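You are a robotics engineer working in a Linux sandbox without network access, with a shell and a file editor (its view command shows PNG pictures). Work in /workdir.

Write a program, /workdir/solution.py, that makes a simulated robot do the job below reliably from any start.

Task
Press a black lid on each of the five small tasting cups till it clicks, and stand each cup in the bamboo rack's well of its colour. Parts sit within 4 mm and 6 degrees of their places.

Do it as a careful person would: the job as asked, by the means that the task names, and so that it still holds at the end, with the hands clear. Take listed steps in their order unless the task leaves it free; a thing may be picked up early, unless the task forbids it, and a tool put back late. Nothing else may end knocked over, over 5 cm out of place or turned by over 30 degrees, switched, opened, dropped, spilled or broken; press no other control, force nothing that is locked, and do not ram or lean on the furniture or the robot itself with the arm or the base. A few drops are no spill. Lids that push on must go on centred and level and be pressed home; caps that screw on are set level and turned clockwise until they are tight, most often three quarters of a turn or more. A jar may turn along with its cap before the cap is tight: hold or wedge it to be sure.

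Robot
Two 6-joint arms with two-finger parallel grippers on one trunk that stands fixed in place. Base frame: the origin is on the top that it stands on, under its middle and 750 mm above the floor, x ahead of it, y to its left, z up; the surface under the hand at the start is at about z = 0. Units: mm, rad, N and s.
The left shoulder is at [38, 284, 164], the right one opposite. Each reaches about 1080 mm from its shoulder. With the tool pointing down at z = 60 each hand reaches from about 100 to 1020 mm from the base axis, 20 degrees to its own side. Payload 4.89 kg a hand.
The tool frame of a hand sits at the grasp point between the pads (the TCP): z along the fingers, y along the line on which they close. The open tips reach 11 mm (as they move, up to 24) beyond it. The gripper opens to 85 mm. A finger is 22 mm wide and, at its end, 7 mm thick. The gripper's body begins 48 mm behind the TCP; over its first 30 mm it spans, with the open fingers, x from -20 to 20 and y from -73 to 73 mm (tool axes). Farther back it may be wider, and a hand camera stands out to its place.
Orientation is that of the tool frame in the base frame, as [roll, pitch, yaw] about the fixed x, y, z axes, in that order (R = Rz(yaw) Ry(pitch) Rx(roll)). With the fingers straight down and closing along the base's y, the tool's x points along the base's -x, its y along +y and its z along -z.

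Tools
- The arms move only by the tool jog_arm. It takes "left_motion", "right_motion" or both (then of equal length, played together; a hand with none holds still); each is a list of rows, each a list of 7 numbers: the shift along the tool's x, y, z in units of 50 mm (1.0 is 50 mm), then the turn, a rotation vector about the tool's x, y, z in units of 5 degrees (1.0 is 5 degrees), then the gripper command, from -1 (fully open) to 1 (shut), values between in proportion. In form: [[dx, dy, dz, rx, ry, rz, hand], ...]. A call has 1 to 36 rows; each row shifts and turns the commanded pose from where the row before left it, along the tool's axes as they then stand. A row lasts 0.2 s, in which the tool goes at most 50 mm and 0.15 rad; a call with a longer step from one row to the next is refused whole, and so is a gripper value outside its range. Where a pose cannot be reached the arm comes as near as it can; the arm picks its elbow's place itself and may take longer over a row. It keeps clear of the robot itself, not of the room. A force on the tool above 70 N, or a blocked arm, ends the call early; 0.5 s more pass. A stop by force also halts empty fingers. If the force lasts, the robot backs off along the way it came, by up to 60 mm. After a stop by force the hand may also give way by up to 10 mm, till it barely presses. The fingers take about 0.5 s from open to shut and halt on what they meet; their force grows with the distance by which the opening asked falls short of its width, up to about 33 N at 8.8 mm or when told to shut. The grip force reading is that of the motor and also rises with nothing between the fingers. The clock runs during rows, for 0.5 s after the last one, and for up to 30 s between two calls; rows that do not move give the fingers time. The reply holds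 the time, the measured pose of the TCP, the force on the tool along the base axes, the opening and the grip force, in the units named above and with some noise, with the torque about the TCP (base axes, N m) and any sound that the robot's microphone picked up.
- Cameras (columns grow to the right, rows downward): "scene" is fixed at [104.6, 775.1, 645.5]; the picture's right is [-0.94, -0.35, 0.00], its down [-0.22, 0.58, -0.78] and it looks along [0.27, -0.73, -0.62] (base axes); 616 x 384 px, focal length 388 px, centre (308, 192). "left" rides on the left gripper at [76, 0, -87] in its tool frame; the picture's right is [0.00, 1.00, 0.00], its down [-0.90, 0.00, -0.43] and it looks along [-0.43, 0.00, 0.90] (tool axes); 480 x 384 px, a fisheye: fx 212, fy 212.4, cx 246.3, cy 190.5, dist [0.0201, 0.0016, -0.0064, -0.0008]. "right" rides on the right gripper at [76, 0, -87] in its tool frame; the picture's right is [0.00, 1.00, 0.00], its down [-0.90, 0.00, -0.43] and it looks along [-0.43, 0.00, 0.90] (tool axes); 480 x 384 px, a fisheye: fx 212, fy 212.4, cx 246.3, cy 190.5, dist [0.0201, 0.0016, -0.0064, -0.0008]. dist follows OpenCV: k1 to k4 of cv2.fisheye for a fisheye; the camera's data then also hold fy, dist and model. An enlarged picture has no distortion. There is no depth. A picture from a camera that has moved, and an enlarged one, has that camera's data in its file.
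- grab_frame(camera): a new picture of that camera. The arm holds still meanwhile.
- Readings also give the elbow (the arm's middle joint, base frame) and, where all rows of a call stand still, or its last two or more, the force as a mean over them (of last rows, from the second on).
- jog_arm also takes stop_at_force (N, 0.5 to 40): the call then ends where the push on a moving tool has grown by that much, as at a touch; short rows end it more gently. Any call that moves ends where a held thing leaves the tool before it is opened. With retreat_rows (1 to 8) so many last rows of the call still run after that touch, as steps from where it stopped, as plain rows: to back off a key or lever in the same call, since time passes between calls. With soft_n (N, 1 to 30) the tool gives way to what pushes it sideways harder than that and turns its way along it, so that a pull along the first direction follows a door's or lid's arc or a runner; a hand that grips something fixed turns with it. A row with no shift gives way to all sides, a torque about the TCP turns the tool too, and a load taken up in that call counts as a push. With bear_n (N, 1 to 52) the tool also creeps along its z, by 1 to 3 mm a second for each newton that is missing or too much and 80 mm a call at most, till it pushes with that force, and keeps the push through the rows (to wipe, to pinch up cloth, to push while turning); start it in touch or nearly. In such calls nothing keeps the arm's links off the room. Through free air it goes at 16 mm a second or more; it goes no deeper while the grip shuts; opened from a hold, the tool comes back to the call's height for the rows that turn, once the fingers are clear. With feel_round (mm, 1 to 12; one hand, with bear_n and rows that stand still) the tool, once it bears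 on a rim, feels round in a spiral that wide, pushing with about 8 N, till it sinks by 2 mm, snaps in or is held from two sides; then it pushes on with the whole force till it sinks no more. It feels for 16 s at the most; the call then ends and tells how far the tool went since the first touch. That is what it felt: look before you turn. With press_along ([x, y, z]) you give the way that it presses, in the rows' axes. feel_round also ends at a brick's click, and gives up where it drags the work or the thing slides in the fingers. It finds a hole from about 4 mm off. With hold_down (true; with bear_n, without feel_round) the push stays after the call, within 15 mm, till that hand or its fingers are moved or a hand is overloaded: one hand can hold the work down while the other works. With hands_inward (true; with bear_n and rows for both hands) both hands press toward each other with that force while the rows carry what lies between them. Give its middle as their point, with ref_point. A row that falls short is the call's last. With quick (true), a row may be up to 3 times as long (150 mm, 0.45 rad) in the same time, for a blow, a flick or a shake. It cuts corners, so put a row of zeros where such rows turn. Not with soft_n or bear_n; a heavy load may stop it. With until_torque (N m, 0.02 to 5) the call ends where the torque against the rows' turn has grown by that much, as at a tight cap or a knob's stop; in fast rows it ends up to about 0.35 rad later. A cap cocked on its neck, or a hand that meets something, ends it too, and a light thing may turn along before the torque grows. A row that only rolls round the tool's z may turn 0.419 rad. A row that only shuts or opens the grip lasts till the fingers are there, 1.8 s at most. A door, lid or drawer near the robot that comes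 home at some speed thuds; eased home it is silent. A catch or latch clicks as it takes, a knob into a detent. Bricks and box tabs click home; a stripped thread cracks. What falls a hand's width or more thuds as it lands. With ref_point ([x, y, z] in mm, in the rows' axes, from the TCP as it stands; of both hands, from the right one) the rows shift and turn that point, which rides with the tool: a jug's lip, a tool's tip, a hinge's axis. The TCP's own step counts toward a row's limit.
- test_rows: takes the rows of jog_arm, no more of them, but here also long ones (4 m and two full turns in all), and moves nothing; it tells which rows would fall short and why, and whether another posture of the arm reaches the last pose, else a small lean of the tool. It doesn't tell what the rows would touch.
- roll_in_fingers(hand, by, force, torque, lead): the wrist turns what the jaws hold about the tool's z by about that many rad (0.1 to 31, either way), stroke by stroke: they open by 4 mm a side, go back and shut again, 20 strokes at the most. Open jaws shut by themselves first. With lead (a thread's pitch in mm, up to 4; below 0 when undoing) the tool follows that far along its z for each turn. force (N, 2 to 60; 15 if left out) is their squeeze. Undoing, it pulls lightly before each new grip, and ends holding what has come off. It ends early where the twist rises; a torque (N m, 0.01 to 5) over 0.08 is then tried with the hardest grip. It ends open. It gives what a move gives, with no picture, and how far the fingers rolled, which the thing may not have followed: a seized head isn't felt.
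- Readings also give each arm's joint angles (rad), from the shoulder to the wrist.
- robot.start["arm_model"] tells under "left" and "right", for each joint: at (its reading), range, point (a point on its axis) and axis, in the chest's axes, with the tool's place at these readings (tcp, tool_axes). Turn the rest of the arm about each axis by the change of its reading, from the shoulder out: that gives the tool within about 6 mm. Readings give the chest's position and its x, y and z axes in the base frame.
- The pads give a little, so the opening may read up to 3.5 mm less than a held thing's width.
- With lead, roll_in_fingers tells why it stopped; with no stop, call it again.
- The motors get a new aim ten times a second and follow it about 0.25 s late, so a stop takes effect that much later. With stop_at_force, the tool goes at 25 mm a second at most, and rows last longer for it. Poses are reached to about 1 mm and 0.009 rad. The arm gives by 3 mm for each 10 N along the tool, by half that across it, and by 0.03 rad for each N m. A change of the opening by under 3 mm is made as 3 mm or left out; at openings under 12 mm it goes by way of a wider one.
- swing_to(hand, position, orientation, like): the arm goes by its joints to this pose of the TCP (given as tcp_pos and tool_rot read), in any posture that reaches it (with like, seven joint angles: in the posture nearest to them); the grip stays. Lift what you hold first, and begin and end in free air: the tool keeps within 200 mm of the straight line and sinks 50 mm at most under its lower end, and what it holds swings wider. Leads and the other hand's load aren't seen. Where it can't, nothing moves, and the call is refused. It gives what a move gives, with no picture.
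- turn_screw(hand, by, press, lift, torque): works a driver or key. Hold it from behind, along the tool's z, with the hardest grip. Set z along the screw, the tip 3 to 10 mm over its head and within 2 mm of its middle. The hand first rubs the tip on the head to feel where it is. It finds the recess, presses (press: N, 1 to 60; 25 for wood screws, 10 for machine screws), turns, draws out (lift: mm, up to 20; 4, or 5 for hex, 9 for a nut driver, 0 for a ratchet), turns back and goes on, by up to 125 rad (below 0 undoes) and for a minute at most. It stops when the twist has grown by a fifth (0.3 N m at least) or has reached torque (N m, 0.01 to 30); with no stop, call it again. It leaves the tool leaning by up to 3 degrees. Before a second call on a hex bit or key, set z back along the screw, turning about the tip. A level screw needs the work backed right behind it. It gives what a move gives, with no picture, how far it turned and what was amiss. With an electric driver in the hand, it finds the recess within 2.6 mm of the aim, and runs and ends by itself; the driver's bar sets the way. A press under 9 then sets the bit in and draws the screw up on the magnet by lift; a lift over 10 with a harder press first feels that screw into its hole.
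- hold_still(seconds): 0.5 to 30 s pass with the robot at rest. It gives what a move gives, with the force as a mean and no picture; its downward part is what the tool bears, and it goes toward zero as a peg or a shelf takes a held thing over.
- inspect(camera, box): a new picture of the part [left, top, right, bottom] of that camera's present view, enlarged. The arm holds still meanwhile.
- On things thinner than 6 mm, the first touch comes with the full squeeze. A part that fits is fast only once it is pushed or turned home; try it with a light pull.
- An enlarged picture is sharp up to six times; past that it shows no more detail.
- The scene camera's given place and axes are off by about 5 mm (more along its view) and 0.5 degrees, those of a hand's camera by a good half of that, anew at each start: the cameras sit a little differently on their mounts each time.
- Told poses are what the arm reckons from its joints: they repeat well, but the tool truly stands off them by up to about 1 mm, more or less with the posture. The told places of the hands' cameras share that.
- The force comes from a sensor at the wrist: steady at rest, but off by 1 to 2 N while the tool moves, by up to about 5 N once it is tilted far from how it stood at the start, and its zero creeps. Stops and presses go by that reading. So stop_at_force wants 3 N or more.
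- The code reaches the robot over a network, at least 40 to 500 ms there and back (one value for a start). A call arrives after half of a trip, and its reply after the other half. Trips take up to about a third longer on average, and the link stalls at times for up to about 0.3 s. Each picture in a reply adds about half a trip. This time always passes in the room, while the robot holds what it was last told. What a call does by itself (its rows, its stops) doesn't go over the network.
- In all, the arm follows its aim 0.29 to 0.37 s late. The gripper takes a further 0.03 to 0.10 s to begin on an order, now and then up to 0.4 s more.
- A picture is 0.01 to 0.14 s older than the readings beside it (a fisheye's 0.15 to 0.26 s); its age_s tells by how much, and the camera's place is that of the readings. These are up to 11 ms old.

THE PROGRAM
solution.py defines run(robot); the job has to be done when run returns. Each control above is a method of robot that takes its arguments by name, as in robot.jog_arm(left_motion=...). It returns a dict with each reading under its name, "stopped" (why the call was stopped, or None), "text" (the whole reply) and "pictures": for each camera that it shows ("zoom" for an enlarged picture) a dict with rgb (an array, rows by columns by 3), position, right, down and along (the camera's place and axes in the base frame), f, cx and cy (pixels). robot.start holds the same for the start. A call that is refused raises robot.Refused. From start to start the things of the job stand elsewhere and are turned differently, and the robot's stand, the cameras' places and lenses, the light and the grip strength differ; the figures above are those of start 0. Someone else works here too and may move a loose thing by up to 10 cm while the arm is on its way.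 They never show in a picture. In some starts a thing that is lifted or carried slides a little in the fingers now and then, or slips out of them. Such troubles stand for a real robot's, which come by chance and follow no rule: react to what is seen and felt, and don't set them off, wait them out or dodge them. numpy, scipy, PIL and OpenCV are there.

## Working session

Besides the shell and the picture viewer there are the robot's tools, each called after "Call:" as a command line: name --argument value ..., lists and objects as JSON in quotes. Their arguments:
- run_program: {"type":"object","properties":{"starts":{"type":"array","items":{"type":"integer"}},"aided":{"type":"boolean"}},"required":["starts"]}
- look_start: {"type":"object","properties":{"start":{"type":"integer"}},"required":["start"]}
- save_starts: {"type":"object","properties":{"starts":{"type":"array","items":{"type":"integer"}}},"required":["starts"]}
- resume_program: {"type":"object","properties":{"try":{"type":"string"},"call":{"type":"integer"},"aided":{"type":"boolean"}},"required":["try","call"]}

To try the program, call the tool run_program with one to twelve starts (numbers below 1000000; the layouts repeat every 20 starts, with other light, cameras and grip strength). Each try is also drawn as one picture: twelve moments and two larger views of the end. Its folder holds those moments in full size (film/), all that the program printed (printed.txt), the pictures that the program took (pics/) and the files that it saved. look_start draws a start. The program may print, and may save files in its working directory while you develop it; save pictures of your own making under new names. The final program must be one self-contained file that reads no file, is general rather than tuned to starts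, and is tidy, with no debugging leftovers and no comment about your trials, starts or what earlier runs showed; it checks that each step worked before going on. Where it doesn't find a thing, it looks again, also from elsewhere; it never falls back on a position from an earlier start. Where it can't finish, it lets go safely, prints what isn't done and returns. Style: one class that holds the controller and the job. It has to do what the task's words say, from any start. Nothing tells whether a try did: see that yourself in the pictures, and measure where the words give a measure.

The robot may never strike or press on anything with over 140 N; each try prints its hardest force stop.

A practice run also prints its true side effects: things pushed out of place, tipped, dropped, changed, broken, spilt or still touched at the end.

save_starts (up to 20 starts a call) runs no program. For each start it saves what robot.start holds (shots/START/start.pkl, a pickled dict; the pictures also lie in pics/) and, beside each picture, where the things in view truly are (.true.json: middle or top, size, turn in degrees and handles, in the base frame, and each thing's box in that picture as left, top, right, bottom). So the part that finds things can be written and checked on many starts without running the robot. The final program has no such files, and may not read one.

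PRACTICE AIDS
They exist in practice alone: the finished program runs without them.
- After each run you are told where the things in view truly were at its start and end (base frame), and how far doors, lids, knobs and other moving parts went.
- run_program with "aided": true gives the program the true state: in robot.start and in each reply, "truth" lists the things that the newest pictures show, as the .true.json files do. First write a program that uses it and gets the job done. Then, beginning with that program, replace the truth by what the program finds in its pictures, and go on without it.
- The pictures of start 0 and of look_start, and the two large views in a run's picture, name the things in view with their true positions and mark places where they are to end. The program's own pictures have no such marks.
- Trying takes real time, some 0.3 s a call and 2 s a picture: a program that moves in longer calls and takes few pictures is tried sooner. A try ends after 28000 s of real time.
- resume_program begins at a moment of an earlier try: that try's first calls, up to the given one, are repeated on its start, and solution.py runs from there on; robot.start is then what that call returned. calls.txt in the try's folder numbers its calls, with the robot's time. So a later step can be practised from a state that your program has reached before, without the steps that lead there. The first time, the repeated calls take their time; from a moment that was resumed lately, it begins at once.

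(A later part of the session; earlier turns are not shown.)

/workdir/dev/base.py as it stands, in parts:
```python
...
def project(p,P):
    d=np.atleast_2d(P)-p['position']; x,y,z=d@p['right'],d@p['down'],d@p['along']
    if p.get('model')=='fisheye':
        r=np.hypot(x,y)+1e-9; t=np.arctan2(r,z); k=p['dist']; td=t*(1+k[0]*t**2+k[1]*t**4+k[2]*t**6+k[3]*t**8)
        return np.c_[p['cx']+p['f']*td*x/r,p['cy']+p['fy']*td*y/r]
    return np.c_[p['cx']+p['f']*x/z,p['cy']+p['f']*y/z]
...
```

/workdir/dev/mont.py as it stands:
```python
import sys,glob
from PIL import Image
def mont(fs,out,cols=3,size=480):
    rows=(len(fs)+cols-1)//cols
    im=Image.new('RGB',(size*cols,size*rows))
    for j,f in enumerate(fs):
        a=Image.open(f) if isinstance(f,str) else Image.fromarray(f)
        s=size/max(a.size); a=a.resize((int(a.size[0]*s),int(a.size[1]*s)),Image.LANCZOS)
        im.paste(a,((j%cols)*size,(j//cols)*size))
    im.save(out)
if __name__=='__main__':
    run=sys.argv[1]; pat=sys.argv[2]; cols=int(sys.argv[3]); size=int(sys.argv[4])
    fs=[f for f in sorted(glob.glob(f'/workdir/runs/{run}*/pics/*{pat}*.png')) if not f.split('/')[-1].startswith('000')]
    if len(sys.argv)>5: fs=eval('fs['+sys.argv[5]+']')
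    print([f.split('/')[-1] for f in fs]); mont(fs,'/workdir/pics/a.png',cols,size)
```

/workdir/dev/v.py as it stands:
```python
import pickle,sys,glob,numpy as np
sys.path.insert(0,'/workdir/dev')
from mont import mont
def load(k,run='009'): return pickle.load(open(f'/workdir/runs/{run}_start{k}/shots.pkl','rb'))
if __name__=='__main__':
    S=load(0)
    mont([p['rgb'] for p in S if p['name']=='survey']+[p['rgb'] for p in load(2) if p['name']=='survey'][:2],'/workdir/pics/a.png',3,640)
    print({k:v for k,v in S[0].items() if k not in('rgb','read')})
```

Call:
run_program --starts '[0,2,4,11,14,17,19,28]' --aided true

```text
start 0: the program ran to its end; ended at 67 s after 48 calls; force stops 0; side effects: none; picture: runs/010_start0/film.png
truly, at the start (base frame, mm): green tasting cup middle [235.0, -179.0, 44.0], turned 112.0 degrees; yellow tasting cup middle [523.0, -240.0, 32.0], turned 89.0 degrees; red tasting cup middle [272.0, 266.0, 44.0], turned -172.0 degrees; blue tasting cup middle [180.0, 217.0, 44.0], turned -84.0 degrees; purple tasting cup middle [289.0, 31.0, 44.0], turned -109.0 degrees; small sip lid middle [358.0, 294.0, 20.0], turned -90.0 degrees; small sip lid middle [426.0, 329.0, 20.0], turned -145.0 degrees; small sip lid middle [248.0, -290.0, 20.0], turned 177.0 degrees; small sip lid middle [361.0, -318.0, 20.0], turned 133.0 degrees; small sip lid middle [206.0, 379.0, 20.0], turned -121.0 degrees; cup lid middle [745.0, -265.0, 153.0], turned 31.0 degrees; sip flap middle [760.0, -288.0, 162.0], turned to 0.0 degrees (shut 0.0, open 184.0); sip flap middle [802.0, -110.0, 162.0], turned to 0.0 degrees (shut 0.0, open 184.0); cup lid middle [798.0, -82.0, 153.0], turned 7.0 degrees; paper cup middle [745.0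, -265.0, 75.0], turned 31.0 degrees; tasting flight leaflet middle [622.0, 32.0, 133.0], turned -92.0 degrees
truly, at the end (base frame, mm): green tasting cup middle [235.0, -179.0, 44.0], turned 112.0 degrees; yellow tasting cup middle [523.0, -240.0, 32.0], turned 89.0 degrees; red tasting cup middle [272.0, 266.0, 44.0], turned -172.0 degrees; blue tasting cup middle [180.0, 217.0, 44.0], turned -84.0 degrees; purple tasting cup middle [289.0, 31.0, 44.0], turned -109.0 degrees; small sip lid middle [358.0, 294.0, 20.0], turned -90.0 degrees; small sip lid middle [426.0, 329.0, 20.0], turned -145.0 degrees; small sip lid middle [248.0, -290.0, 20.0], turned 177.0 degrees; small sip lid middle [361.0, -318.0, 20.0], turned 133.0 degrees; small sip lid middle [206.0, 379.0, 20.0], turned -121.0 degrees; bamboo tasting rack middle [408.0, 24.0, 25.0], turned -90.0 degrees; cream work board middle [338.0, 24.0, 6.0], turned -90.0 degrees; tasting flight leaflet middle [622.0, 32.0, 133.0], turned -92.0 degrees; cup lid middle [763.0, 394.0, 153.0], turned 15.0 degrees; sip flap middle [771.0, 368.0, 162.0], turned to 0.0 degrees (shut 0.0, open 184.0); paper cup middle [763.0, 394.0, 75.0], turned 15.0 degrees
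truly, parts that move: sip flap turns from 0 (shut) to 184 (open) degrees: 0 at the start, 0 to 0 on the way, 0 at the end; sip flap turns from 0 (shut) to 184 (open) degrees: 0 at the start, 0 to 0 on the way, 0 at the end; sip flap turns from 0 (shut) to 184 (open) degrees: 0 at the start, 0 to 0 on the way, 0 at the end; sip flap turns from 0 (shut) to 184 (open) degrees: 0 at the start, 0 to 0 on the way, 0 at the end; sip flap turns from 0 (shut) to 184 (open) degrees: 0 at the start, 0 to 0 on the way, 0 at the end
err right [ 400. -100.  260.] [-13.3 125.3 -89.6] None
err right [ 300. -100.  200.] [ 85.1 125.9 -28.9] None
err right [ 400. -100.  260.] [-15.1 126.7 -88.9] None
err right [ 520. -400.  380.] [-135.6  425.8 -208.3] None

start 2: the program ran to its end; ended at 64 s after 48 calls; force stops 0; side effects: none; picture: runs/010_start2/film.png
truly, at the start (base frame, mm): green tasting cup middle [324.0, 12.0, 44.0], turned -138.0 degrees; yellow tasting cup middle [244.0, 189.0, 44.0], turned -41.0 degrees; red tasting cup middle [244.0, 270.0, 44.0], turned 82.0 degrees; blue tasting cup middle [178.0, 3.0, 22.0], turned 118.0 degrees; purple tasting cup middle [229.0, 87.0, 44.0], turned 14.0 degrees; small sip lid middle [408.0, 294.0, 20.0], turned -90.0 degrees; small sip lid middle [529.0, 340.0, 20.0], turned -95.0 degrees; small sip lid middle [376.0, -324.0, 20.0], turned -121.0 degrees; small sip lid middle [499.0, -278.0, 20.0], turned -46.0 degrees; small sip lid middle [256.0, 364.0, 20.0], turned -16.0 degrees; cup lid middle [806.0, -291.0, 153.0], turned -12.0 degrees; tasting flight leaflet middle [664.0, 4.0, 133.0], turned -89.0 degrees; sip flap middle [801.0, -318.0, 162.0], turned to 0.0 degrees (shut 0.0, open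 184.0); cup lid middle [849.0, -76.0, 153.0], turned -5.0 degrees; paper cup middle [806.0, -291.0, 75.0], turned -12.0 degrees; sip flap middle [828.0, 30.0, 162.0], turned to 0.0 degrees (shut 0.0, open 184.0)
truly, at the end (base frame, mm): green tasting cup middle [324.0, 12.0, 44.0], turned -138.0 degrees; yellow tasting cup middle [244.0, 189.0, 44.0], turned -41.0 degrees; red tasting cup middle [244.0, 270.0, 44.0], turned 82.0 degrees; blue tasting cup middle [178.0, 3.0, 22.0], turned 118.0 degrees; purple tasting cup middle [229.0, 87.0, 44.0], turned 14.0 degrees; small sip lid middle [408.0, 294.0, 20.0], turned -90.0 degrees; small sip lid middle [529.0, 340.0, 20.0], turned -95.0 degrees; small sip lid middle [376.0, -324.0, 20.0], turned -121.0 degrees; small sip lid middle [499.0, -278.0, 20.0], turned -46.0 degrees; small sip lid middle [256.0, 364.0, 20.0], turned -16.0 degrees; bamboo tasting rack middle [458.0, 24.0, 25.0], turned -90.0 degrees; cream work board middle [388.0, 24.0, 6.0], turned -90.0 degrees; tasting flight leaflet middle [664.0, 4.0, 133.0], turned -89.0 degrees; cup lid middle [805.0, 298.0, 153.0], turned -12.0 degrees; sip flap middle [799.0, 270.0, 162.0], turned to 0.0 degrees (shut 0.0, open 184.0); sip flap middle [828.0, 30.0, 162.0], turned to 0.0 degrees (shut 0.0, open 184.0)
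truly, parts that move: sip flap turns from 0 (shut) to 184 (open) degrees: 0 at the start, 0 to 0 on the way, 0 at the end; sip flap turns from 0 (shut) to 184 (open) degrees: 0 at the start, 0 to 0 on the way, 0 at the end; sip flap turns from 0 (shut) to 184 (open) degrees: 0 at the start, 0 to 0 on the way, 0 at the end; sip flap turns from 0 (shut) to 184 (open) degrees: 0 at the start, 0 to 0 on the way, 0 at the end; sip flap turns from 0 (shut) to 184 (open) degrees: 0 at the start, 0 to 0 on the way, 0 at the end; sip flap turns from 0 (shut) to 184 (open) degrees: 0 at the start, 0 to 0 on the way, 0 at the end
err right [ 400. -100.  260.] [ 36.5 124.9 -90.5] None
err right [ 300. -100.  200.] [135.6 125.6 -30.5] None
err right [ 400. -100.  260.] [ 35.  126.3 -89.4] None
err right [ 520. -400.  380.] [ -85.6  425.7 -209.6] None

start 4: the program ran to its end; ended at 70 s after 48 calls; force stops 0; side effects: none; picture: runs/010_start4/film.png
truly, at the start (base frame, mm): green tasting cup middle [239.0, -156.0, 44.0], turned -155.0 degrees; yellow tasting cup middle [284.0, -316.0, 44.0], turned 140.0 degrees; red tasting cup middle [243.0, 255.0, 44.0], turned 36.0 degrees; blue tasting cup middle [302.0, -59.0, 44.0], turned -69.0 degrees; purple tasting cup middle [199.0, 156.0, 44.0], turned -164.0 degrees; small sip lid middle [358.0, 294.0, 20.0], turned -90.0 degrees; small sip lid middle [482.0, 310.0, 20.0], turned -82.0 degrees; small sip lid middle [199.0, -59.0, 20.0], turned 21.0 degrees; small sip lid middle [417.0, -319.0, 20.0], turned -95.0 degrees; cup lid middle [788.0, 408.0, 153.0], turned 13.0 degrees; sip flap middle [794.0, 381.0, 162.0], turned to 0.0 degrees (shut 0.0, open 184.0); cup lid middle [780.0,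 273.0, 153.0], turned 4.0 degrees; sip flap middle [800.0, -126.0, 162.0], turned to 0.0 degrees (shut 0.0, open 184.0); cup lid middle [793.0, -303.0, 153.0], turned 10.0 degrees; paper cup middle [788.0, 408.0, 75.0], turned 13.0 degrees; sip flap middle [782.0, 245.0, 162.0], turned to 0.0 degrees (shut 0.0, open 184.0)
truly, at the end (base frame, mm): green tasting cup middle [239.0, -156.0, 44.0], turned -155.0 degrees; yellow tasting cup middle [284.0, -316.0, 44.0], turned 140.0 degrees; red tasting cup middle [243.0, 255.0, 44.0], turned 36.0 degrees; blue tasting cup middle [302.0, -59.0, 44.0], turned -69.0 degrees; purple tasting cup middle [199.0, 156.0, 44.0], turned -164.0 degrees; small sip lid middle [358.0, 294.0, 20.0], turned -90.0 degrees; small sip lid middle [482.0, 310.0, 20.0], turned -82.0 degrees; small sip lid middle [199.0, -59.0, 20.0], turned 21.0 degrees; small sip lid middle [417.0, -319.0, 20.0], turned -95.0 degrees; small sip lid middle [189.0, 361.0, 20.0], turned -125.0 degrees; cup lid middle [788.0, 408.0, 153.0], turned 13.0 degrees; sip flap middle [794.0, 381.0, 162.0], turned to 0.0 degrees (shut 0.0, open 184.0); sip flap middle [798.0, -330.0, 162.0], turned to 0.0 degrees (shut 0.0, open 184.0); water jug middle [515.0, -610.0, 95.0], turned -90.0 degrees; cup lid middle [793.0, -303.0, 153.0], turned 10.0 degrees; cup lid middle [780.0, 273.0, 153.0], turned 4.0 degrees
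truly, parts that move: sip flap turns from 0 (shut) to 184 (open) degrees: 0 at the start, 0 to 0 on the way, 0 at the end; sip flap turns from 0 (shut) to 184 (open) degrees: 0 at the start, 0 to 0 on the way, 0 at the end; sip flap turns from 0 (shut) to 184 (open) degrees: 0 at the start, 0 to 0 on the way, 0 at the end; sip flap turns from 0 (shut) to 184 (open) degrees: 0 at the start, 0 to 0 on the way, 0 at the end; sip flap turns from 0 (shut) to 184 (open) degrees: 0 at the start, 0 to 0 on the way, 0 at the end; sip flap turns from 0 (shut) to 184 (open) degrees: 0 at the start, 0 to 0 on the way, 0 at the end; sip flap turns from 0 (shut) to 184 (open) degrees: 0 at the start, 0 to 0 on the way, 0 at the end

start 11: the program ran to its end; ended at 74 s after 48 calls; force stops 0; side effects: none; picture: runs/010_start11/film.png
truly, at the start (base frame, mm): green tasting cup middle [319.0, 54.0, 44.0], turned 135.0 degrees; yellow tasting cup middle [273.0, -202.0, 44.0], turned 114.0 degrees; red tasting cup middle [259.0, -94.0, 44.0], turned 171.0 degrees; blue tasting cup middle [180.0, 26.0, 22.0], turned 83.0 degrees; purple tasting cup middle [244.0, 140.0, 44.0], turned 160.0 degrees; small sip lid middle [408.0, 244.0, 20.0], turned -90.0 degrees; small sip lid middle [529.0, 267.0, 20.0], turned -171.0 degrees; small sip lid middle [356.0, -299.0, 20.0], turned -110.0 degrees; small sip lid middle [488.0, -296.0, 20.0], turned 60.0 degrees; small sip lid middle [246.0, 221.0, 20.0], turned -168.0 degrees; cup lid middle [810.0, 213.0, 153.0], turned 30.0 degrees; sip flap middle [824.0, 189.0, 162.0], turned to 0.0 degrees (shut 0.0, open 184.0); sip flap middle [819.0, 393.0, 162.0], turned to 0.0 degrees (shut 0.0, open 184.0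); paper cup middle [810.0, 213.0, 75.0], turned 30.0 degrees; cup lid middle [829.0, 419.0, 153.0], turned -19.0 degrees; sip flap middle [849.0, -160.0, 162.0], turned to 0.0 degrees (shut 0.0, open 184.0)
truly, at the end (base frame, mm): green tasting cup middle [319.0, 54.0, 44.0], turned 135.0 degrees; yellow tasting cup middle [273.0, -202.0, 44.0], turned 114.0 degrees; red tasting cup middle [259.0, -94.0, 44.0], turned 171.0 degrees; blue tasting cup middle [180.0, 26.0, 22.0], turned 83.0 degrees; purple tasting cup middle [244.0, 140.0, 44.0], turned 160.0 degrees; small sip lid middle [408.0, 244.0, 20.0], turned -90.0 degrees; small sip lid middle [529.0, 267.0, 20.0], turned -171.0 degrees; small sip lid middle [356.0, -299.0, 20.0], turned -110.0 degrees; small sip lid middle [488.0, -296.0, 20.0], turned 60.0 degrees; small sip lid middle [246.0, 221.0, 20.0], turned -168.0 degrees; sip flap middle [819.0, 393.0, 162.0], turned to 0.0 degrees (shut 0.0, open 184.0); cup lid middle [829.0, 419.0, 153.0], turned -19.0 degrees; water jug middle [565.0, -660.0, 95.0], turned -90.0 degrees; sip flap middle [853.0, -386.0, 162.0], turned to 0.0 degrees (shut 0.0, open 184.0); cup lid middle [852.0, -358.0, 153.0], turned 2.0 degrees; paper cup middle [290.0, -570.0, 75.0], turned -105.0 degrees
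truly, parts that move: sip flap turns from 0 (shut) to 184 (open) degrees: 0 at the start, 0 to 0 on the way, 0 at the end; sip flap turns from 0 (shut) to 184 (open) degrees: 0 at the start, 0 to 0 on the way, 0 at the end; sip flap turns from 0 (shut) to 184 (open) degrees: 0 at the start, 0 to 0 on the way, 0 at the end; sip flap turns from 0 (shut) to 184 (open) degrees: 0 at the start, 0 to 0 on the way, 0 at the end; sip flap turns from 0 (shut) to 184 (open) degrees: 0 at the start, 0 to 0 on the way, 0 at the end; sip flap turns from 0 (shut) to 184 (open) degrees: 0 at the start, 0 to 0 on the way, 0 at the end
err left [438. -26. 170.] [ 1.5  1.7 -0.2] None

start 14: the program ran to its end; ended at 80 s after 48 calls; force stops 0; side effects: none; picture: runs/010_start14/film.png
truly, at the start (base frame, mm): green tasting cup middle [325.0, -51.0, 44.0], turned 147.0 degrees; yellow tasting cup middle [256.0, -203.0, 44.0], turned 67.0 degrees; red tasting cup middle [285.0, 164.0, 44.0], turned -86.0 degrees; blue tasting cup middle [299.0, 97.0, 44.0], turned 86.0 degrees; purple tasting cup middle [182.0, 54.0, 22.0], turned -96.0 degrees; small sip lid middle [408.0, 244.0, 20.0], turned -90.0 degrees; small sip lid middle [527.0, 316.0, 20.0], turned -24.0 degrees; small sip lid middle [225.0, -45.0, 20.0], turned -104.0 degrees; small sip lid middle [515.0, -322.0, 20.0], turned 156.0 degrees; small sip lid middle [274.0, 261.0, 20.0], turned -33.0 degrees; sip flap middle [778.0, -343.0, 162.0], turned to 0.0 degrees (shut 0.0, open 184.0); cup lid middle [793.0, -320.0, 153.0], turned -34.0 degrees; paper cup middle [793.0, -320.0, 75.0], turned -34.0 degrees; tasting flight leaflet middle [670.0, -15.0, 133.0], turned -89.0 degrees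; sip flap middle [797.0, 365.0, 162.0], turned to 0.0 degrees (shut 0.0, open 184.0); cup lid middle [843.0, 201.0, 153.0], turned 10.0 degrees
truly, at the end (base frame, mm): green tasting cup middle [325.0, -51.0, 44.0], turned 147.0 degrees; yellow tasting cup middle [256.0, -203.0, 44.0], turned 67.0 degrees; red tasting cup middle [285.0, 164.0, 44.0], turned -86.0 degrees; blue tasting cup middle [299.0, 97.0, 44.0], turned 86.0 degrees; purple tasting cup middle [182.0, 54.0, 22.0], turned -96.0 degrees; small sip lid middle [408.0, 244.0, 20.0], turned -90.0 degrees; small sip lid middle [527.0, 316.0, 20.0], turned -24.0 degrees; small sip lid middle [225.0, -45.0, 20.0], turned -104.0 degrees; small sip lid middle [515.0, -322.0, 20.0], turned 156.0 degrees; small sip lid middle [274.0, 261.0, 20.0], turned -33.0 degrees; sip flap middle [778.0, -343.0, 162.0], turned to 0.0 degrees (shut 0.0, open 184.0); cup lid middle [793.0, -320.0, 153.0], turned -34.0 degrees; cup lid middle [812.0, 389.0, 153.0], turned -32.0 degrees; water jug middle [565.0, -660.0, 95.0], turned -90.0 degrees; paper cup middle [793.0, -320.0, 75.0], turned -34.0 degrees; paper cup middle [290.0, -570.0, 75.0], turned -105.0 degrees
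truly, parts that move: sip flap turns from 0 (shut) to 184 (open) degrees: 0 at the start, 0 to 0 on the way, 0 at the end; sip flap turns from 0 (shut) to 184 (open) degrees: 0 at the start, 0 to 0 on the way, 0 at the end; sip flap turns from 0 (shut) to 184 (open) degrees: 0 at the start, 0 to 0 on the way, 0 at the end; sip flap turns from 0 (shut) to 184 (open) degrees: 0 at the start, 0 to 0 on the way, 0 at the end

start 17: the program ran to its end; ended at 63 s after 48 calls; force stops 0; side effects: none; picture: runs/010_start17/film.png
truly, at the start (base frame, mm): green tasting cup middle [229.0, -25.0, 44.0], turned -69.0 degrees; yellow tasting cup middle [286.0, -132.0, 44.0], turned 32.0 degrees; red tasting cup middle [234.0, 277.0, 44.0], turned 78.0 degrees; blue tasting cup middle [230.0, 154.0, 44.0], turned 93.0 degrees; purple tasting cup middle [323.0, 114.0, 44.0], turned 26.0 degrees; small sip lid middle [408.0, 294.0, 20.0], turned -90.0 degrees; small sip lid middle [525.0, 370.0, 20.0], turned -157.0 degrees; small sip lid middle [374.0, -298.0, 20.0], turned -90.0 degrees; small sip lid middle [487.0, -325.0, 20.0], turned 85.0 degrees; small sip lid middle [247.0, 371.0, 20.0], turned -10.0 degrees; tasting flight leaflet middle [671.0, -14.0, 133.0], turned -89.0 degrees; cup lid middle [842.0, -106.0, 153.0], turned 3.0 degrees; cup lid middle [853.0, -274.0, 153.0], turned -1.0 degrees; cup lid middle [801.0, 271.0, 153.0], turned 8.0 degrees; sip flap middle [805.0, 243.0, 162.0], turned to 0.0 degrees (shut 0.0, open 184.0); sip flap middle [853.0, -302.0, 162.0], turned to 0.0 degrees (shut 0.0, open 184.0)
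truly, at the end (base frame, mm): green tasting cup middle [229.0, -25.0, 44.0], turned -69.0 degrees; yellow tasting cup middle [286.0, -132.0, 44.0], turned 32.0 degrees; red tasting cup middle [234.0, 277.0, 44.0], turned 78.0 degrees; blue tasting cup middle [230.0, 154.0, 44.0], turned 93.0 degrees; purple tasting cup middle [323.0, 114.0, 44.0], turned 26.0 degrees; small sip lid middle [408.0, 294.0, 20.0], turned -90.0 degrees; small sip lid middle [525.0, 370.0, 20.0], turned -157.0 degrees; small sip lid middle [374.0, -298.0, 20.0], turned -90.0 degrees; small sip lid middle [487.0, -325.0, 20.0], turned 85.0 degrees; small sip lid middle [247.0, 371.0, 20.0], turned -10.0 degrees; bamboo tasting rack middle [458.0, 24.0, 25.0], turned -90.0 degrees; cream work board middle [388.0, 24.0, 6.0], turned -90.0 degrees; tasting flight leaflet middle [671.0, -14.0, 133.0], turned -89.0 degrees; cup lid middle [801.0, 412.0, 153.0], turned 17.0 degrees; sip flap middle [810.0, 386.0, 162.0], turned to 0.0 degrees (shut 0.0, open 184.0); cup lid middle [801.0, 271.0, 153.0], turned 8.0 degrees
truly, parts that move: sip flap turns from 0 (shut) to 184 (open) degrees: 0 at the start, 0 to 0 on the way, 0 at the end; sip flap turns from 0 (shut) to 184 (open) degrees: 0 at the start, 0 to 0 on the way, 0 at the end; sip flap turns from 0 (shut) to 184 (open) degrees: 0 at the start, 0 to 0 on the way, 0 at the end; sip flap turns from 0 (shut) to 184 (open) degrees: 0 at the start, 0 to 0 on the way, 0 at the end; sip flap turns from 0 (shut) to 184 (open) degrees: 0 at the start, 0 to 0 on the way, 0 at the end; sip flap turns from 0 (shut) to 184 (open) degrees: 0 at the start, 0 to 0 on the way, 0 at the end
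err right [ 400. -100.  260.] [ 36.4 124.7 -89.9] None
err right [ 300. -100.  200.] [135.2 125.1 -29.6] None
err right [ 400. -100.  260.] [ 34.  125.7 -88.9] None
err right [ 520. -400.  380.] [ -85.7  425.6 -209.1] None

start 19: the program ran to its end; ended at 68 s after 48 calls; force stops 0; side effects: none; picture: runs/010_start19/film.png
truly, at the start (base frame, mm): green tasting cup middle [283.0, -70.0, 44.0], turned -98.0 degrees; yellow tasting cup middle [133.0, -18.0, 22.0], turned -31.0 degrees; red tasting cup middle [179.0, 237.0, 44.0], turned 91.0 degrees; blue tasting cup middle [206.0, -227.0, 44.0], turned 175.0 degrees; purple tasting cup middle [187.0, 119.0, 44.0], turned -7.0 degrees; small sip lid middle [368.0, 263.0, 20.0], turned -5.0 degrees; small sip lid middle [461.0, 258.0, 20.0], turned -176.0 degrees; small sip lid middle [310.0, -268.0, 20.0], turned -171.0 degrees; small sip lid middle [433.0, -337.0, 20.0], turned 0.0 degrees; small sip lid middle [195.0, 323.0, 20.0], turned 37.0 degrees; cup lid middle [774.0, -279.0, 153.0], turned -2.0 degrees; tasting flight leaflet middle [612.0, 6.0, 133.0], turned -90.0 degrees; sip flap middle [783.0, 215.0, 162.0], turned to 0.0 degrees (shut 0.0, open 184.0); cup lid middle [797.0, -128.0, 153.0], turned 5.0 degrees; sip flap middle [773.0, -307.0, 162.0], turned to 0.0 degrees (shut 0.0, open 184.0); cup lid middle [782.0, 243.0, 153.0], turned 1.0 degrees
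truly, at the end (base frame, mm): green tasting cup middle [283.0, -70.0, 44.0], turned -98.0 degrees; yellow tasting cup middle [133.0, -18.0, 22.0], turned -31.0 degrees; red tasting cup middle [179.0, 237.0, 44.0], turned 91.0 degrees; blue tasting cup middle [206.0, -227.0, 44.0], turned 175.0 degrees; purple tasting cup middle [187.0, 119.0, 44.0], turned -7.0 degrees; small sip lid middle [368.0, 263.0, 20.0], turned -5.0 degrees; small sip lid middle [461.0, 258.0, 20.0], turned -176.0 degrees; small sip lid middle [310.0, -268.0, 20.0], turned -171.0 degrees; small sip lid middle [433.0, -337.0, 20.0], turned 0.0 degrees; small sip lid middle [195.0, 323.0, 20.0], turned 37.0 degrees; cup lid middle [776.0, 406.0, 153.0], turned -38.0 degrees; sip flap middle [773.0, -307.0, 162.0], turned to 0.0 degrees (shut 0.0, open 184.0); cup lid middle [774.0, -279.0, 153.0], turned -2.0 degrees; cup lid middle [782.0, 243.0, 153.0], turned 1.0 degrees; sip flap middle [783.0, 215.0, 162.0], turned to 0.0 degrees (shut 0.0, open 184.0); water jug middle [515.0, -660.0, 95.0], turned -90.0 degrees
truly, parts that move: sip flap turns from 0 (shut) to 184 (open) degrees: 0 at the start, 0 to 0 on the way, 0 at the end; sip flap turns from 0 (shut) to 184 (open) degrees: 0 at the start, 0 to 0 on the way, 0 at the end; sip flap turns from 0 (shut) to 184 (open) degrees: 0 at the start, 0 to 0 on the way, 0 at the end; sip flap turns from 0 (shut) to 184 (open) degrees: 0 at the start, 0 to 0 on the way, 0 at the end

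start 28: the program ran to its end; ended at 72 s after 48 calls; force stops 0; side effects: none; picture: runs/010_start28/film.png
truly, at the start (base frame, mm): green tasting cup middle [227.0, -63.0, 44.0], turned 29.0 degrees; yellow tasting cup middle [365.0, -259.0, 44.0], turned -170.0 degrees; red tasting cup middle [228.0, 63.0, 44.0], turned 82.0 degrees; blue tasting cup middle [304.0, 171.0, 44.0], turned 156.0 degrees; purple tasting cup middle [340.0, 26.0, 44.0], turned 62.0 degrees; small sip lid middle [399.0, 268.0, 20.0], turned -176.0 degrees; small sip lid middle [533.0, 314.0, 20.0], turned -164.0 degrees; small sip lid middle [299.0, -72.0, 20.0], turned 86.0 degrees; small sip lid middle [514.0, -362.0, 20.0], turned -45.0 degrees; small sip lid middle [284.0, 321.0, 20.0], turned 74.0 degrees; sip flap middle [795.0, 364.0, 162.0], turned to 0.0 degrees (shut 0.0, open 184.0); cup lid middle [802.0, 391.0, 153.0], turned -15.0 degrees; sip flap middle [841.0, 231.0, 162.0], turned to 0.0 degrees (shut 0.0, open 184.0); cup lid middle [843.0, 258.0, 153.0], turned -6.0 degrees; sip flap middle [835.0, -207.0, 162.0], turned to 0.0 degrees (shut 0.0, open 184.0); cup lid middle [836.0, -179.0, 153.0], turned -2.0 degrees
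truly, at the end (base frame, mm): green tasting cup middle [227.0, -63.0, 44.0], turned 29.0 degrees; yellow tasting cup middle [365.0, -259.0, 44.0], turned -170.0 degrees; red tasting cup middle [228.0, 63.0, 44.0], turned 82.0 degrees; blue tasting cup middle [304.0, 171.0, 44.0], turned 156.0 degrees; purple tasting cup middle [340.0, 26.0, 44.0], turned 62.0 degrees; small sip lid middle [399.0, 268.0, 20.0], turned -176.0 degrees; small sip lid middle [533.0, 314.0, 20.0], turned -164.0 degrees; small sip lid middle [299.0, -72.0, 20.0], turned 86.0 degrees; small sip lid middle [514.0, -362.0, 20.0], turned -45.0 degrees; small sip lid middle [284.0, 321.0, 20.0], turned 74.0 degrees; cup lid middle [802.0, 391.0, 153.0], turned -15.0 degrees; sip flap middle [839.0, -330.0, 162.0], turned to 0.0 degrees (shut 0.0, open 184.0); water jug middle [565.0, -660.0, 95.0], turned -90.0 degrees; cup lid middle [840.0, -302.0, 153.0], turned -2.0 degrees; cup lid middle [843.0, 258.0, 153.0], turned -6.0 degrees; paper cup middle [802.0, 391.0, 75.0], turned -15.0 degrees
truly, parts that move: sip flap turns from 0 (shut) to 184 (open) degrees: 0 at the start, 0 to 0 on the way, 0 at the end; sip flap turns from 0 (shut) to 184 (open) degrees: 0 at the start, 0 to 0 on the way, 0 at the end; sip flap turns from 0 (shut) to 184 (open) degrees: 0 at the start, 0 to 0 on the way, 0 at the end; sip flap turns from 0 (shut) to 184 (open) degrees: 0 at the start, 0 to 0 on the way, 0 at the end; sip flap turns from 0 (shut) to 184 (open) degrees: 0 at the start, 0 to 0 on the way, 0 at the end; sip flap turns from 0 (shut) to 184 (open) degrees: 0 at the start, 0 to 0 on the way, 0 at the end
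```

```bash
cd /workdir && python3 - <<'E'
import sys; sys.path.insert(0,'dev')
from v import *
for k in (0,4):
    for p in load(k,'010'):
        if p['name']=='calib': h=p['hand']; print(k,h,p['tool'][h+'_tcp_pos'],p['tool'][h+'_tool_rot'],p['tool'][h+'_joint angles'],p['rgb'].shape,round(p['f']))
S=load(4,'010')
mont([p['rgb'] for p in S if p['name']=='survey'],'pics/a.png',4,480)
mont([p['rgb'] for p in S+load(11,'010') if p['name']=='post'],'pics/b.png',2,720)
E
```

```text
0 left [438.5, 74.1, 260.3] [-3.142, 0.0, -3.14] [0.476, 0.03, 0.0, 1.763, 1.794, 1.571, 0.476] (480, 480, 3) 312
0 left [437.8, -16.3, 150.3] [-3.14, 0.0, 3.134] [0.621, 0.271, 0.0, 1.782, 2.054, 1.569, 0.614] (480, 480, 3) 312
0 left [387.3, 23.8, 169.0] [3.142, -0.002, -1.571] [0.616, 0.106, 0.0, 1.929, 2.037, 1.569, 2.187] (480, 480, 3) 312
0 left [387.6, 23.5, 169.5] [-3.138, -0.002, 1.574] [0.616, 0.11, 0.0, 1.923, 2.028, 1.571, -0.949] (480, 480, 3) 312
0 right [437.4, -26.1, 260.2] [3.141, 0.0, -3.141] [0.559, 0.108, 0.0, 1.679, 1.787, 1.571, 0.559] (480, 480, 3) 312
0 right [438.5, 64.0, 149.3] [-3.138, 0.0, 3.14] [0.688, 0.354, 0.0, 1.669, 2.019, 1.573, 0.689] (480, 480, 3) 312
0 right [387.8, 23.6, 170.6] [-3.138, 0.0, -1.567] [0.689, 0.192, 0.0, 1.824, 2.018, 1.573, -0.883] (480, 480, 3) 312
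0 right [386.7, 25.2, 170.2] [3.136, 0.0, 0.616] [0.695, 0.195, 0.0, 1.82, 2.014, 1.576, -3.061] (480, 480, 3) 312
4 left [437.6, 74.8, 260.0] [3.142, 0.0, 3.141] [0.476, 0.026, 0.0, 1.766, 1.794, 1.571, 0.475] (480, 480, 3) 312
4 left [438.7, -16.0, 149.0] [3.138, -0.002, -3.133] [0.623, 0.274, 0.0, 1.778, 2.049, 1.573, 0.632] (480, 480, 3) 312
4 left [388.2, 23.7, 170.3] [-3.136, -0.002, -1.573] [0.616, 0.105, 0.0, 1.927, 2.039, 1.573, 2.185] (480, 480, 3) 312
4 left [388.4, 24.1, 170.1] [-3.14, 0.003, 1.574] [0.613, 0.106, 0.0, 1.925, 2.033, 1.567, -0.955] (480, 480, 3) 312
4 right [438.1, -25.8, 260.1] [3.135, 0.002, -3.133] [0.557, 0.106, 0.0, 1.682, 1.794, 1.566, 0.548] (480, 480, 3) 312
4 right [438.1, 63.9, 150.4] [3.141, 0.0, -3.141] [0.688, 0.353, 0.0, 1.669, 2.019, 1.571, 0.688] (480, 480, 3) 312
4 right [387.8, 23.9, 169.9] [-3.14, 0.0, -1.574] [0.689, 0.194, 0.0, 1.824, 2.019, 1.571, -0.878] (480, 480, 3) 312
4 right [387.6, 23.9, 169.9] [-3.136, 0.0, 1.568] [0.688, 0.195, 0.0, 1.82, 2.011, 1.567, 2.262] (480, 480, 3) 312
```

View /workdir/pics/a.png

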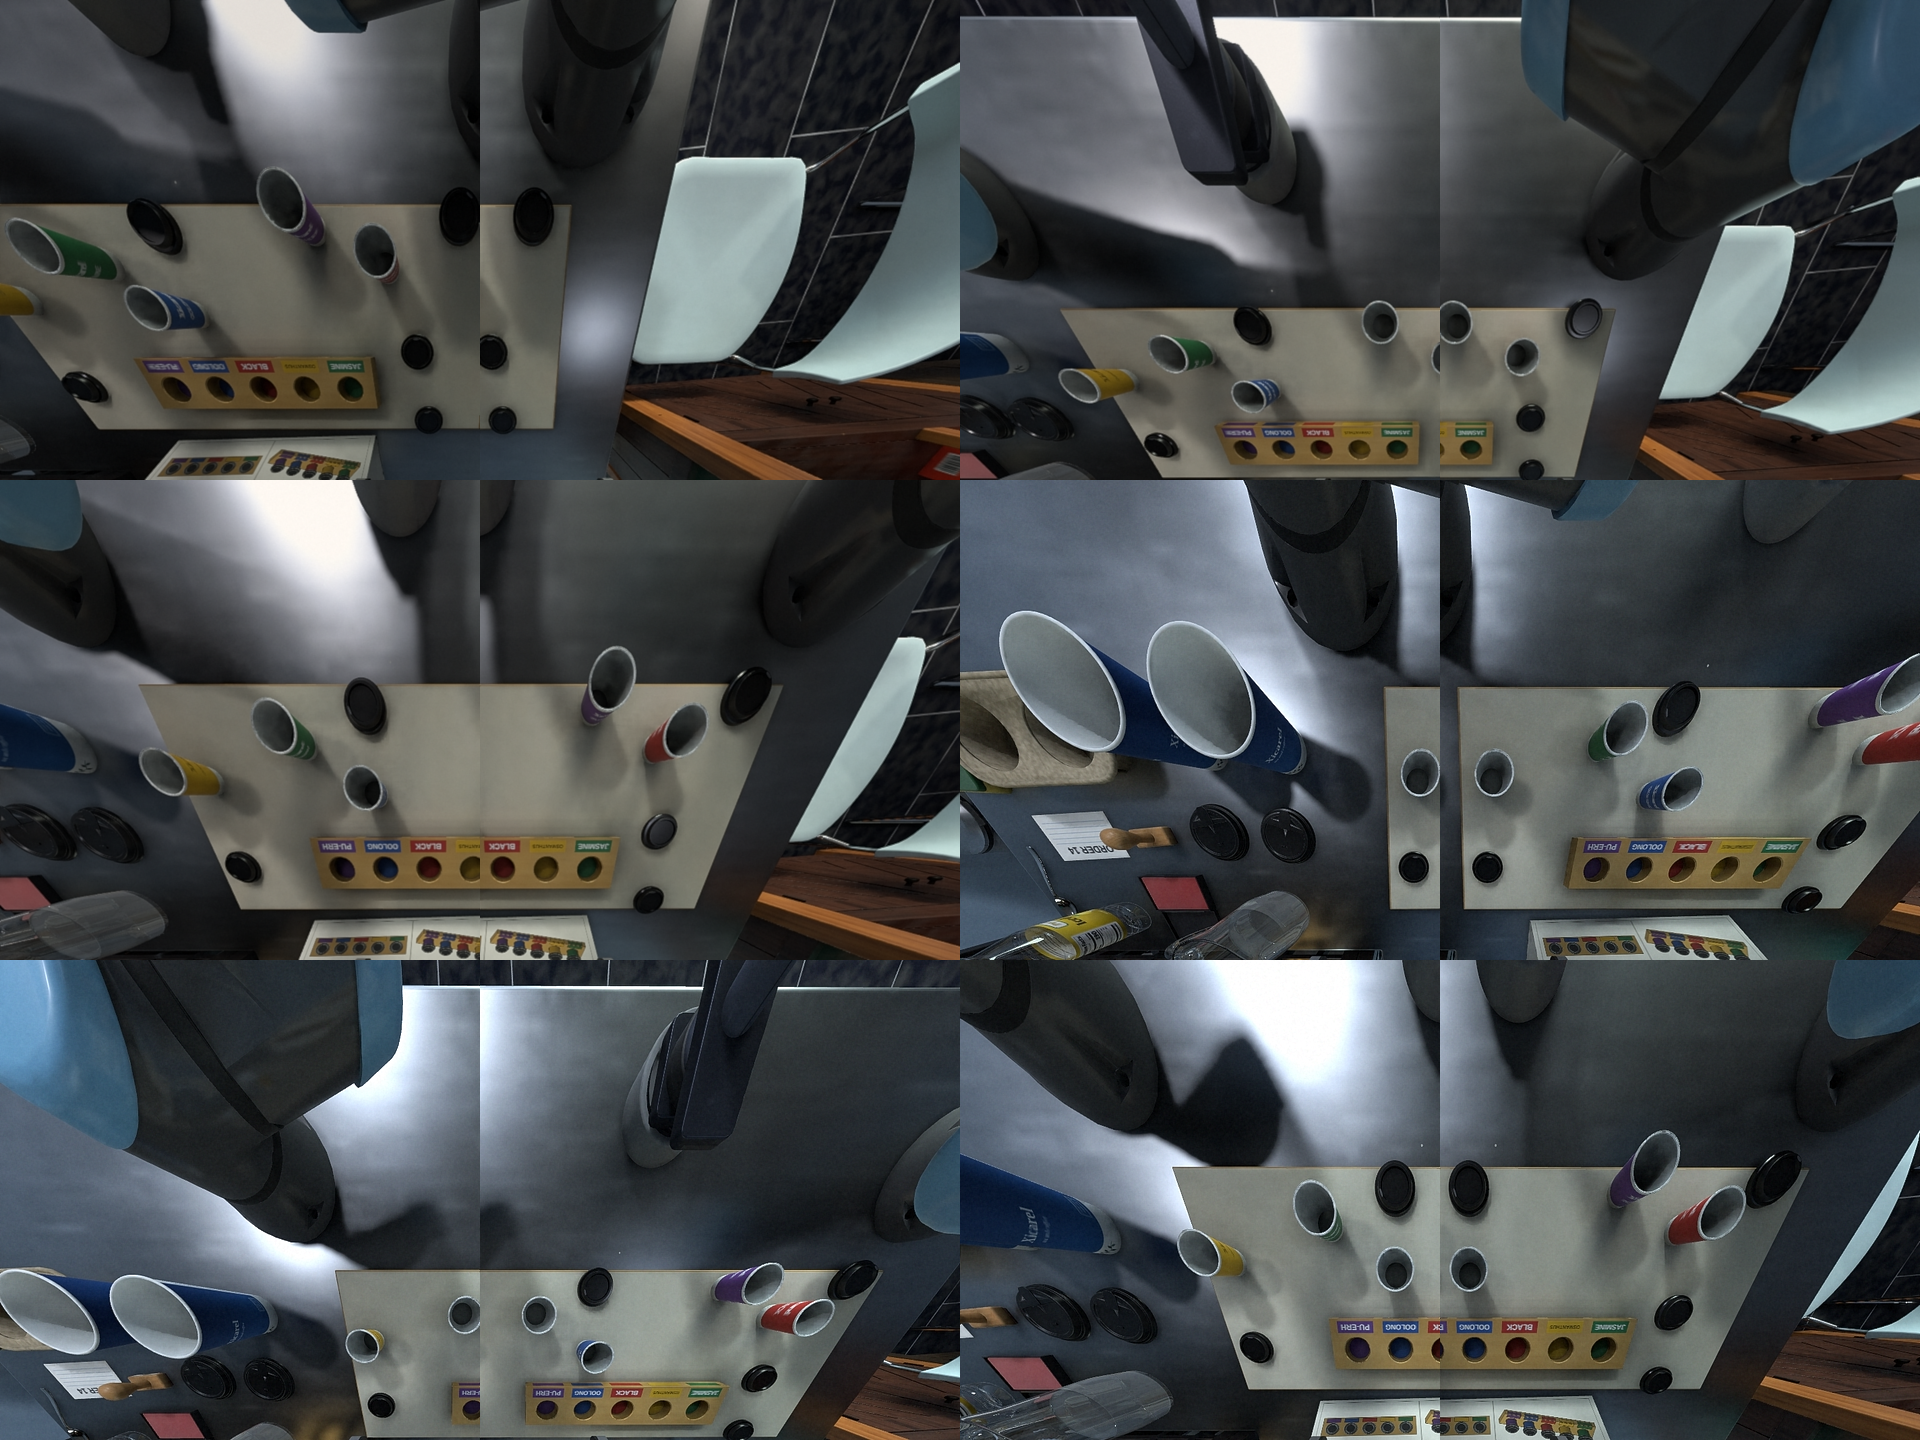

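View /workdir/pics/b.png

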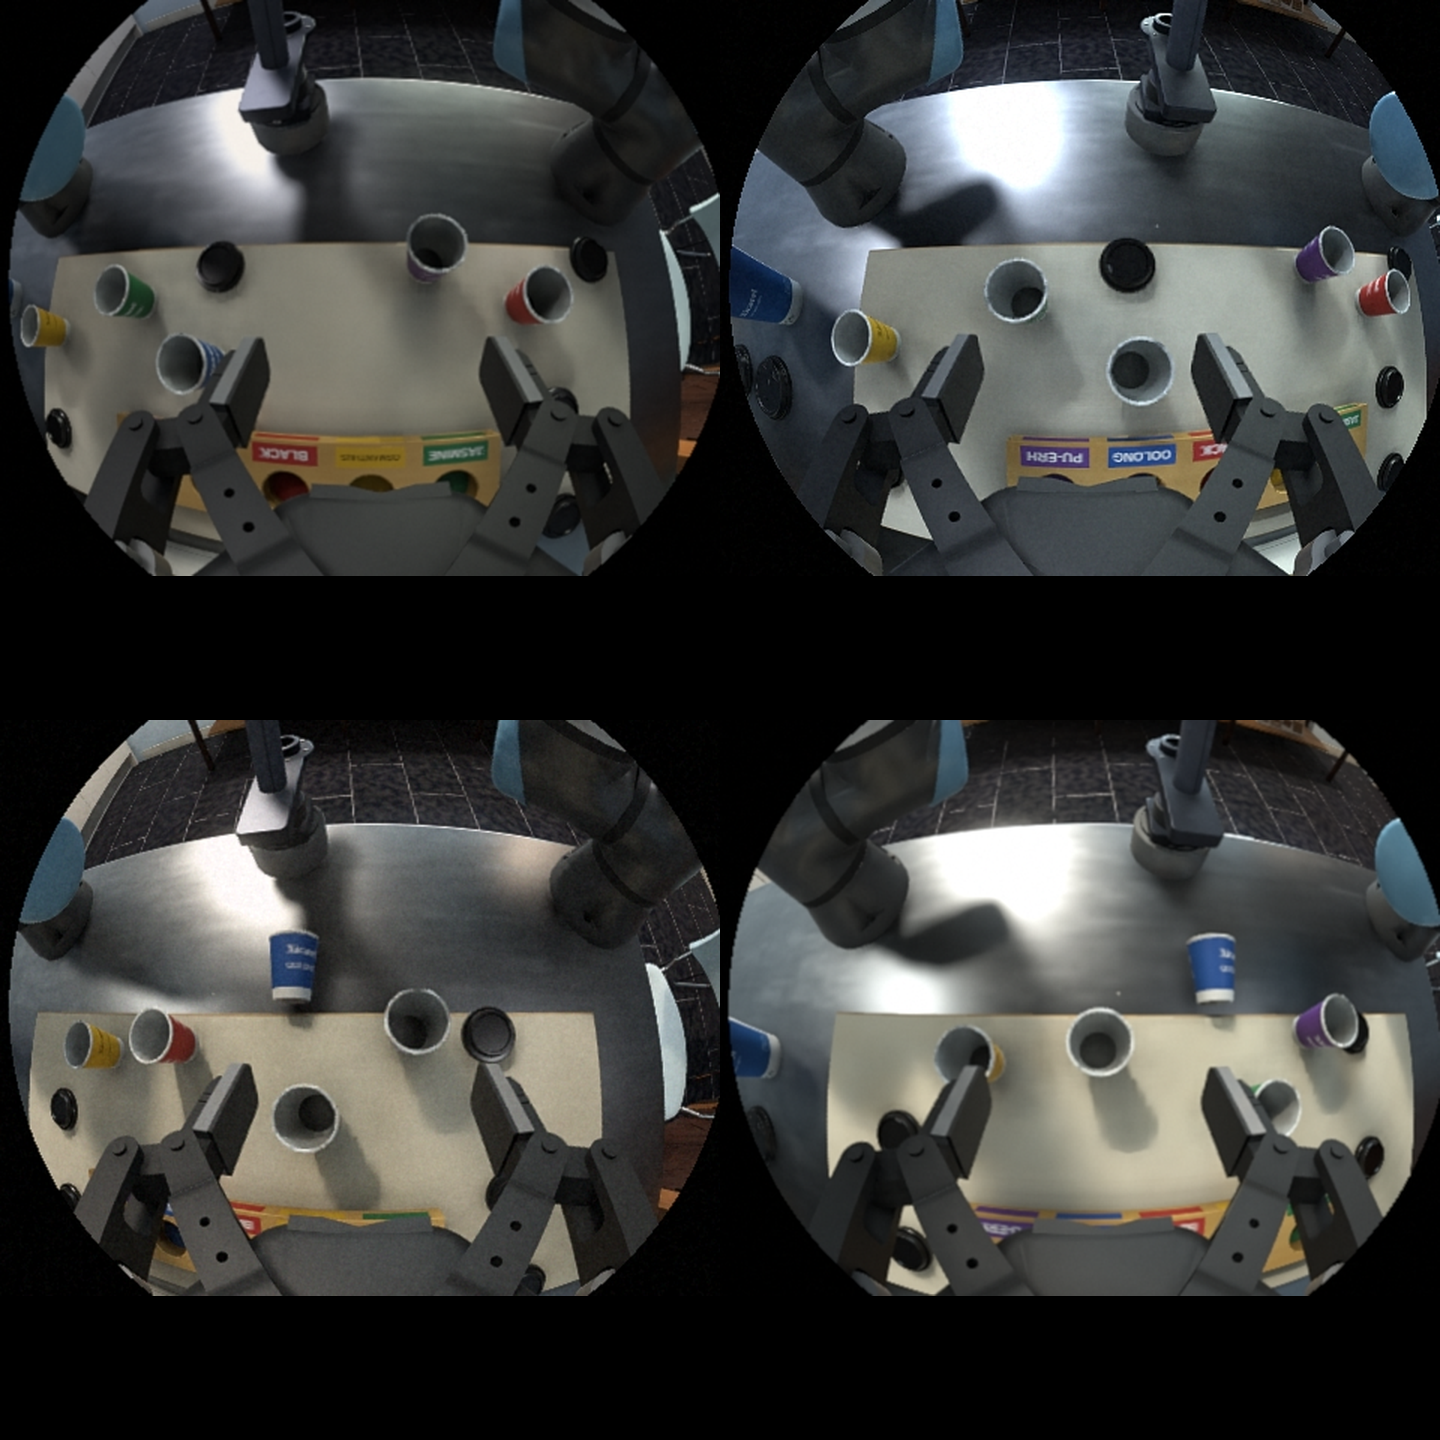

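```bash
cd /workdir && python3 - <<'E'
import sys; sys.path.insert(0,'dev')
from v import *; from base import project
from scipy.optimize import least_squares
A,B=[p for p in load(4,'010') if p['name']=='post']
def tri(a,b):
    r=least_squares(lambda P:np.r_[project(A,P)[0]-np.array(a)/1.5,project(B,P)[0]-np.array(b)/1.5],[0,0,100]); print(r.x.round(),r.fun.round(1))
tri((240,113),(447,116)); tri((286,108),(494,120)); tri((290,153),(447,154)); tri((263,64),(450,66)); tri((287,66),(472,68)); tri((258,2),(455,2))
E
```

```text
[ 69. -24.  96.] [ 0.4  3.   0.2 -2.9]
[70. 23. 98.] [ 0.2  2.5  0.3 -2.6]
[38.  1. -9.] [ 0.   0.4  0.  -0.4]
[ -3. -12. 104.] [ 0.2  1.7  0.2 -1.7]
[ -4.  14. 100.] [-0.  -0.1 -0.   0.1]
[-40. -12. 167.] [ 0.2  1.2  0.2 -1.2]
```

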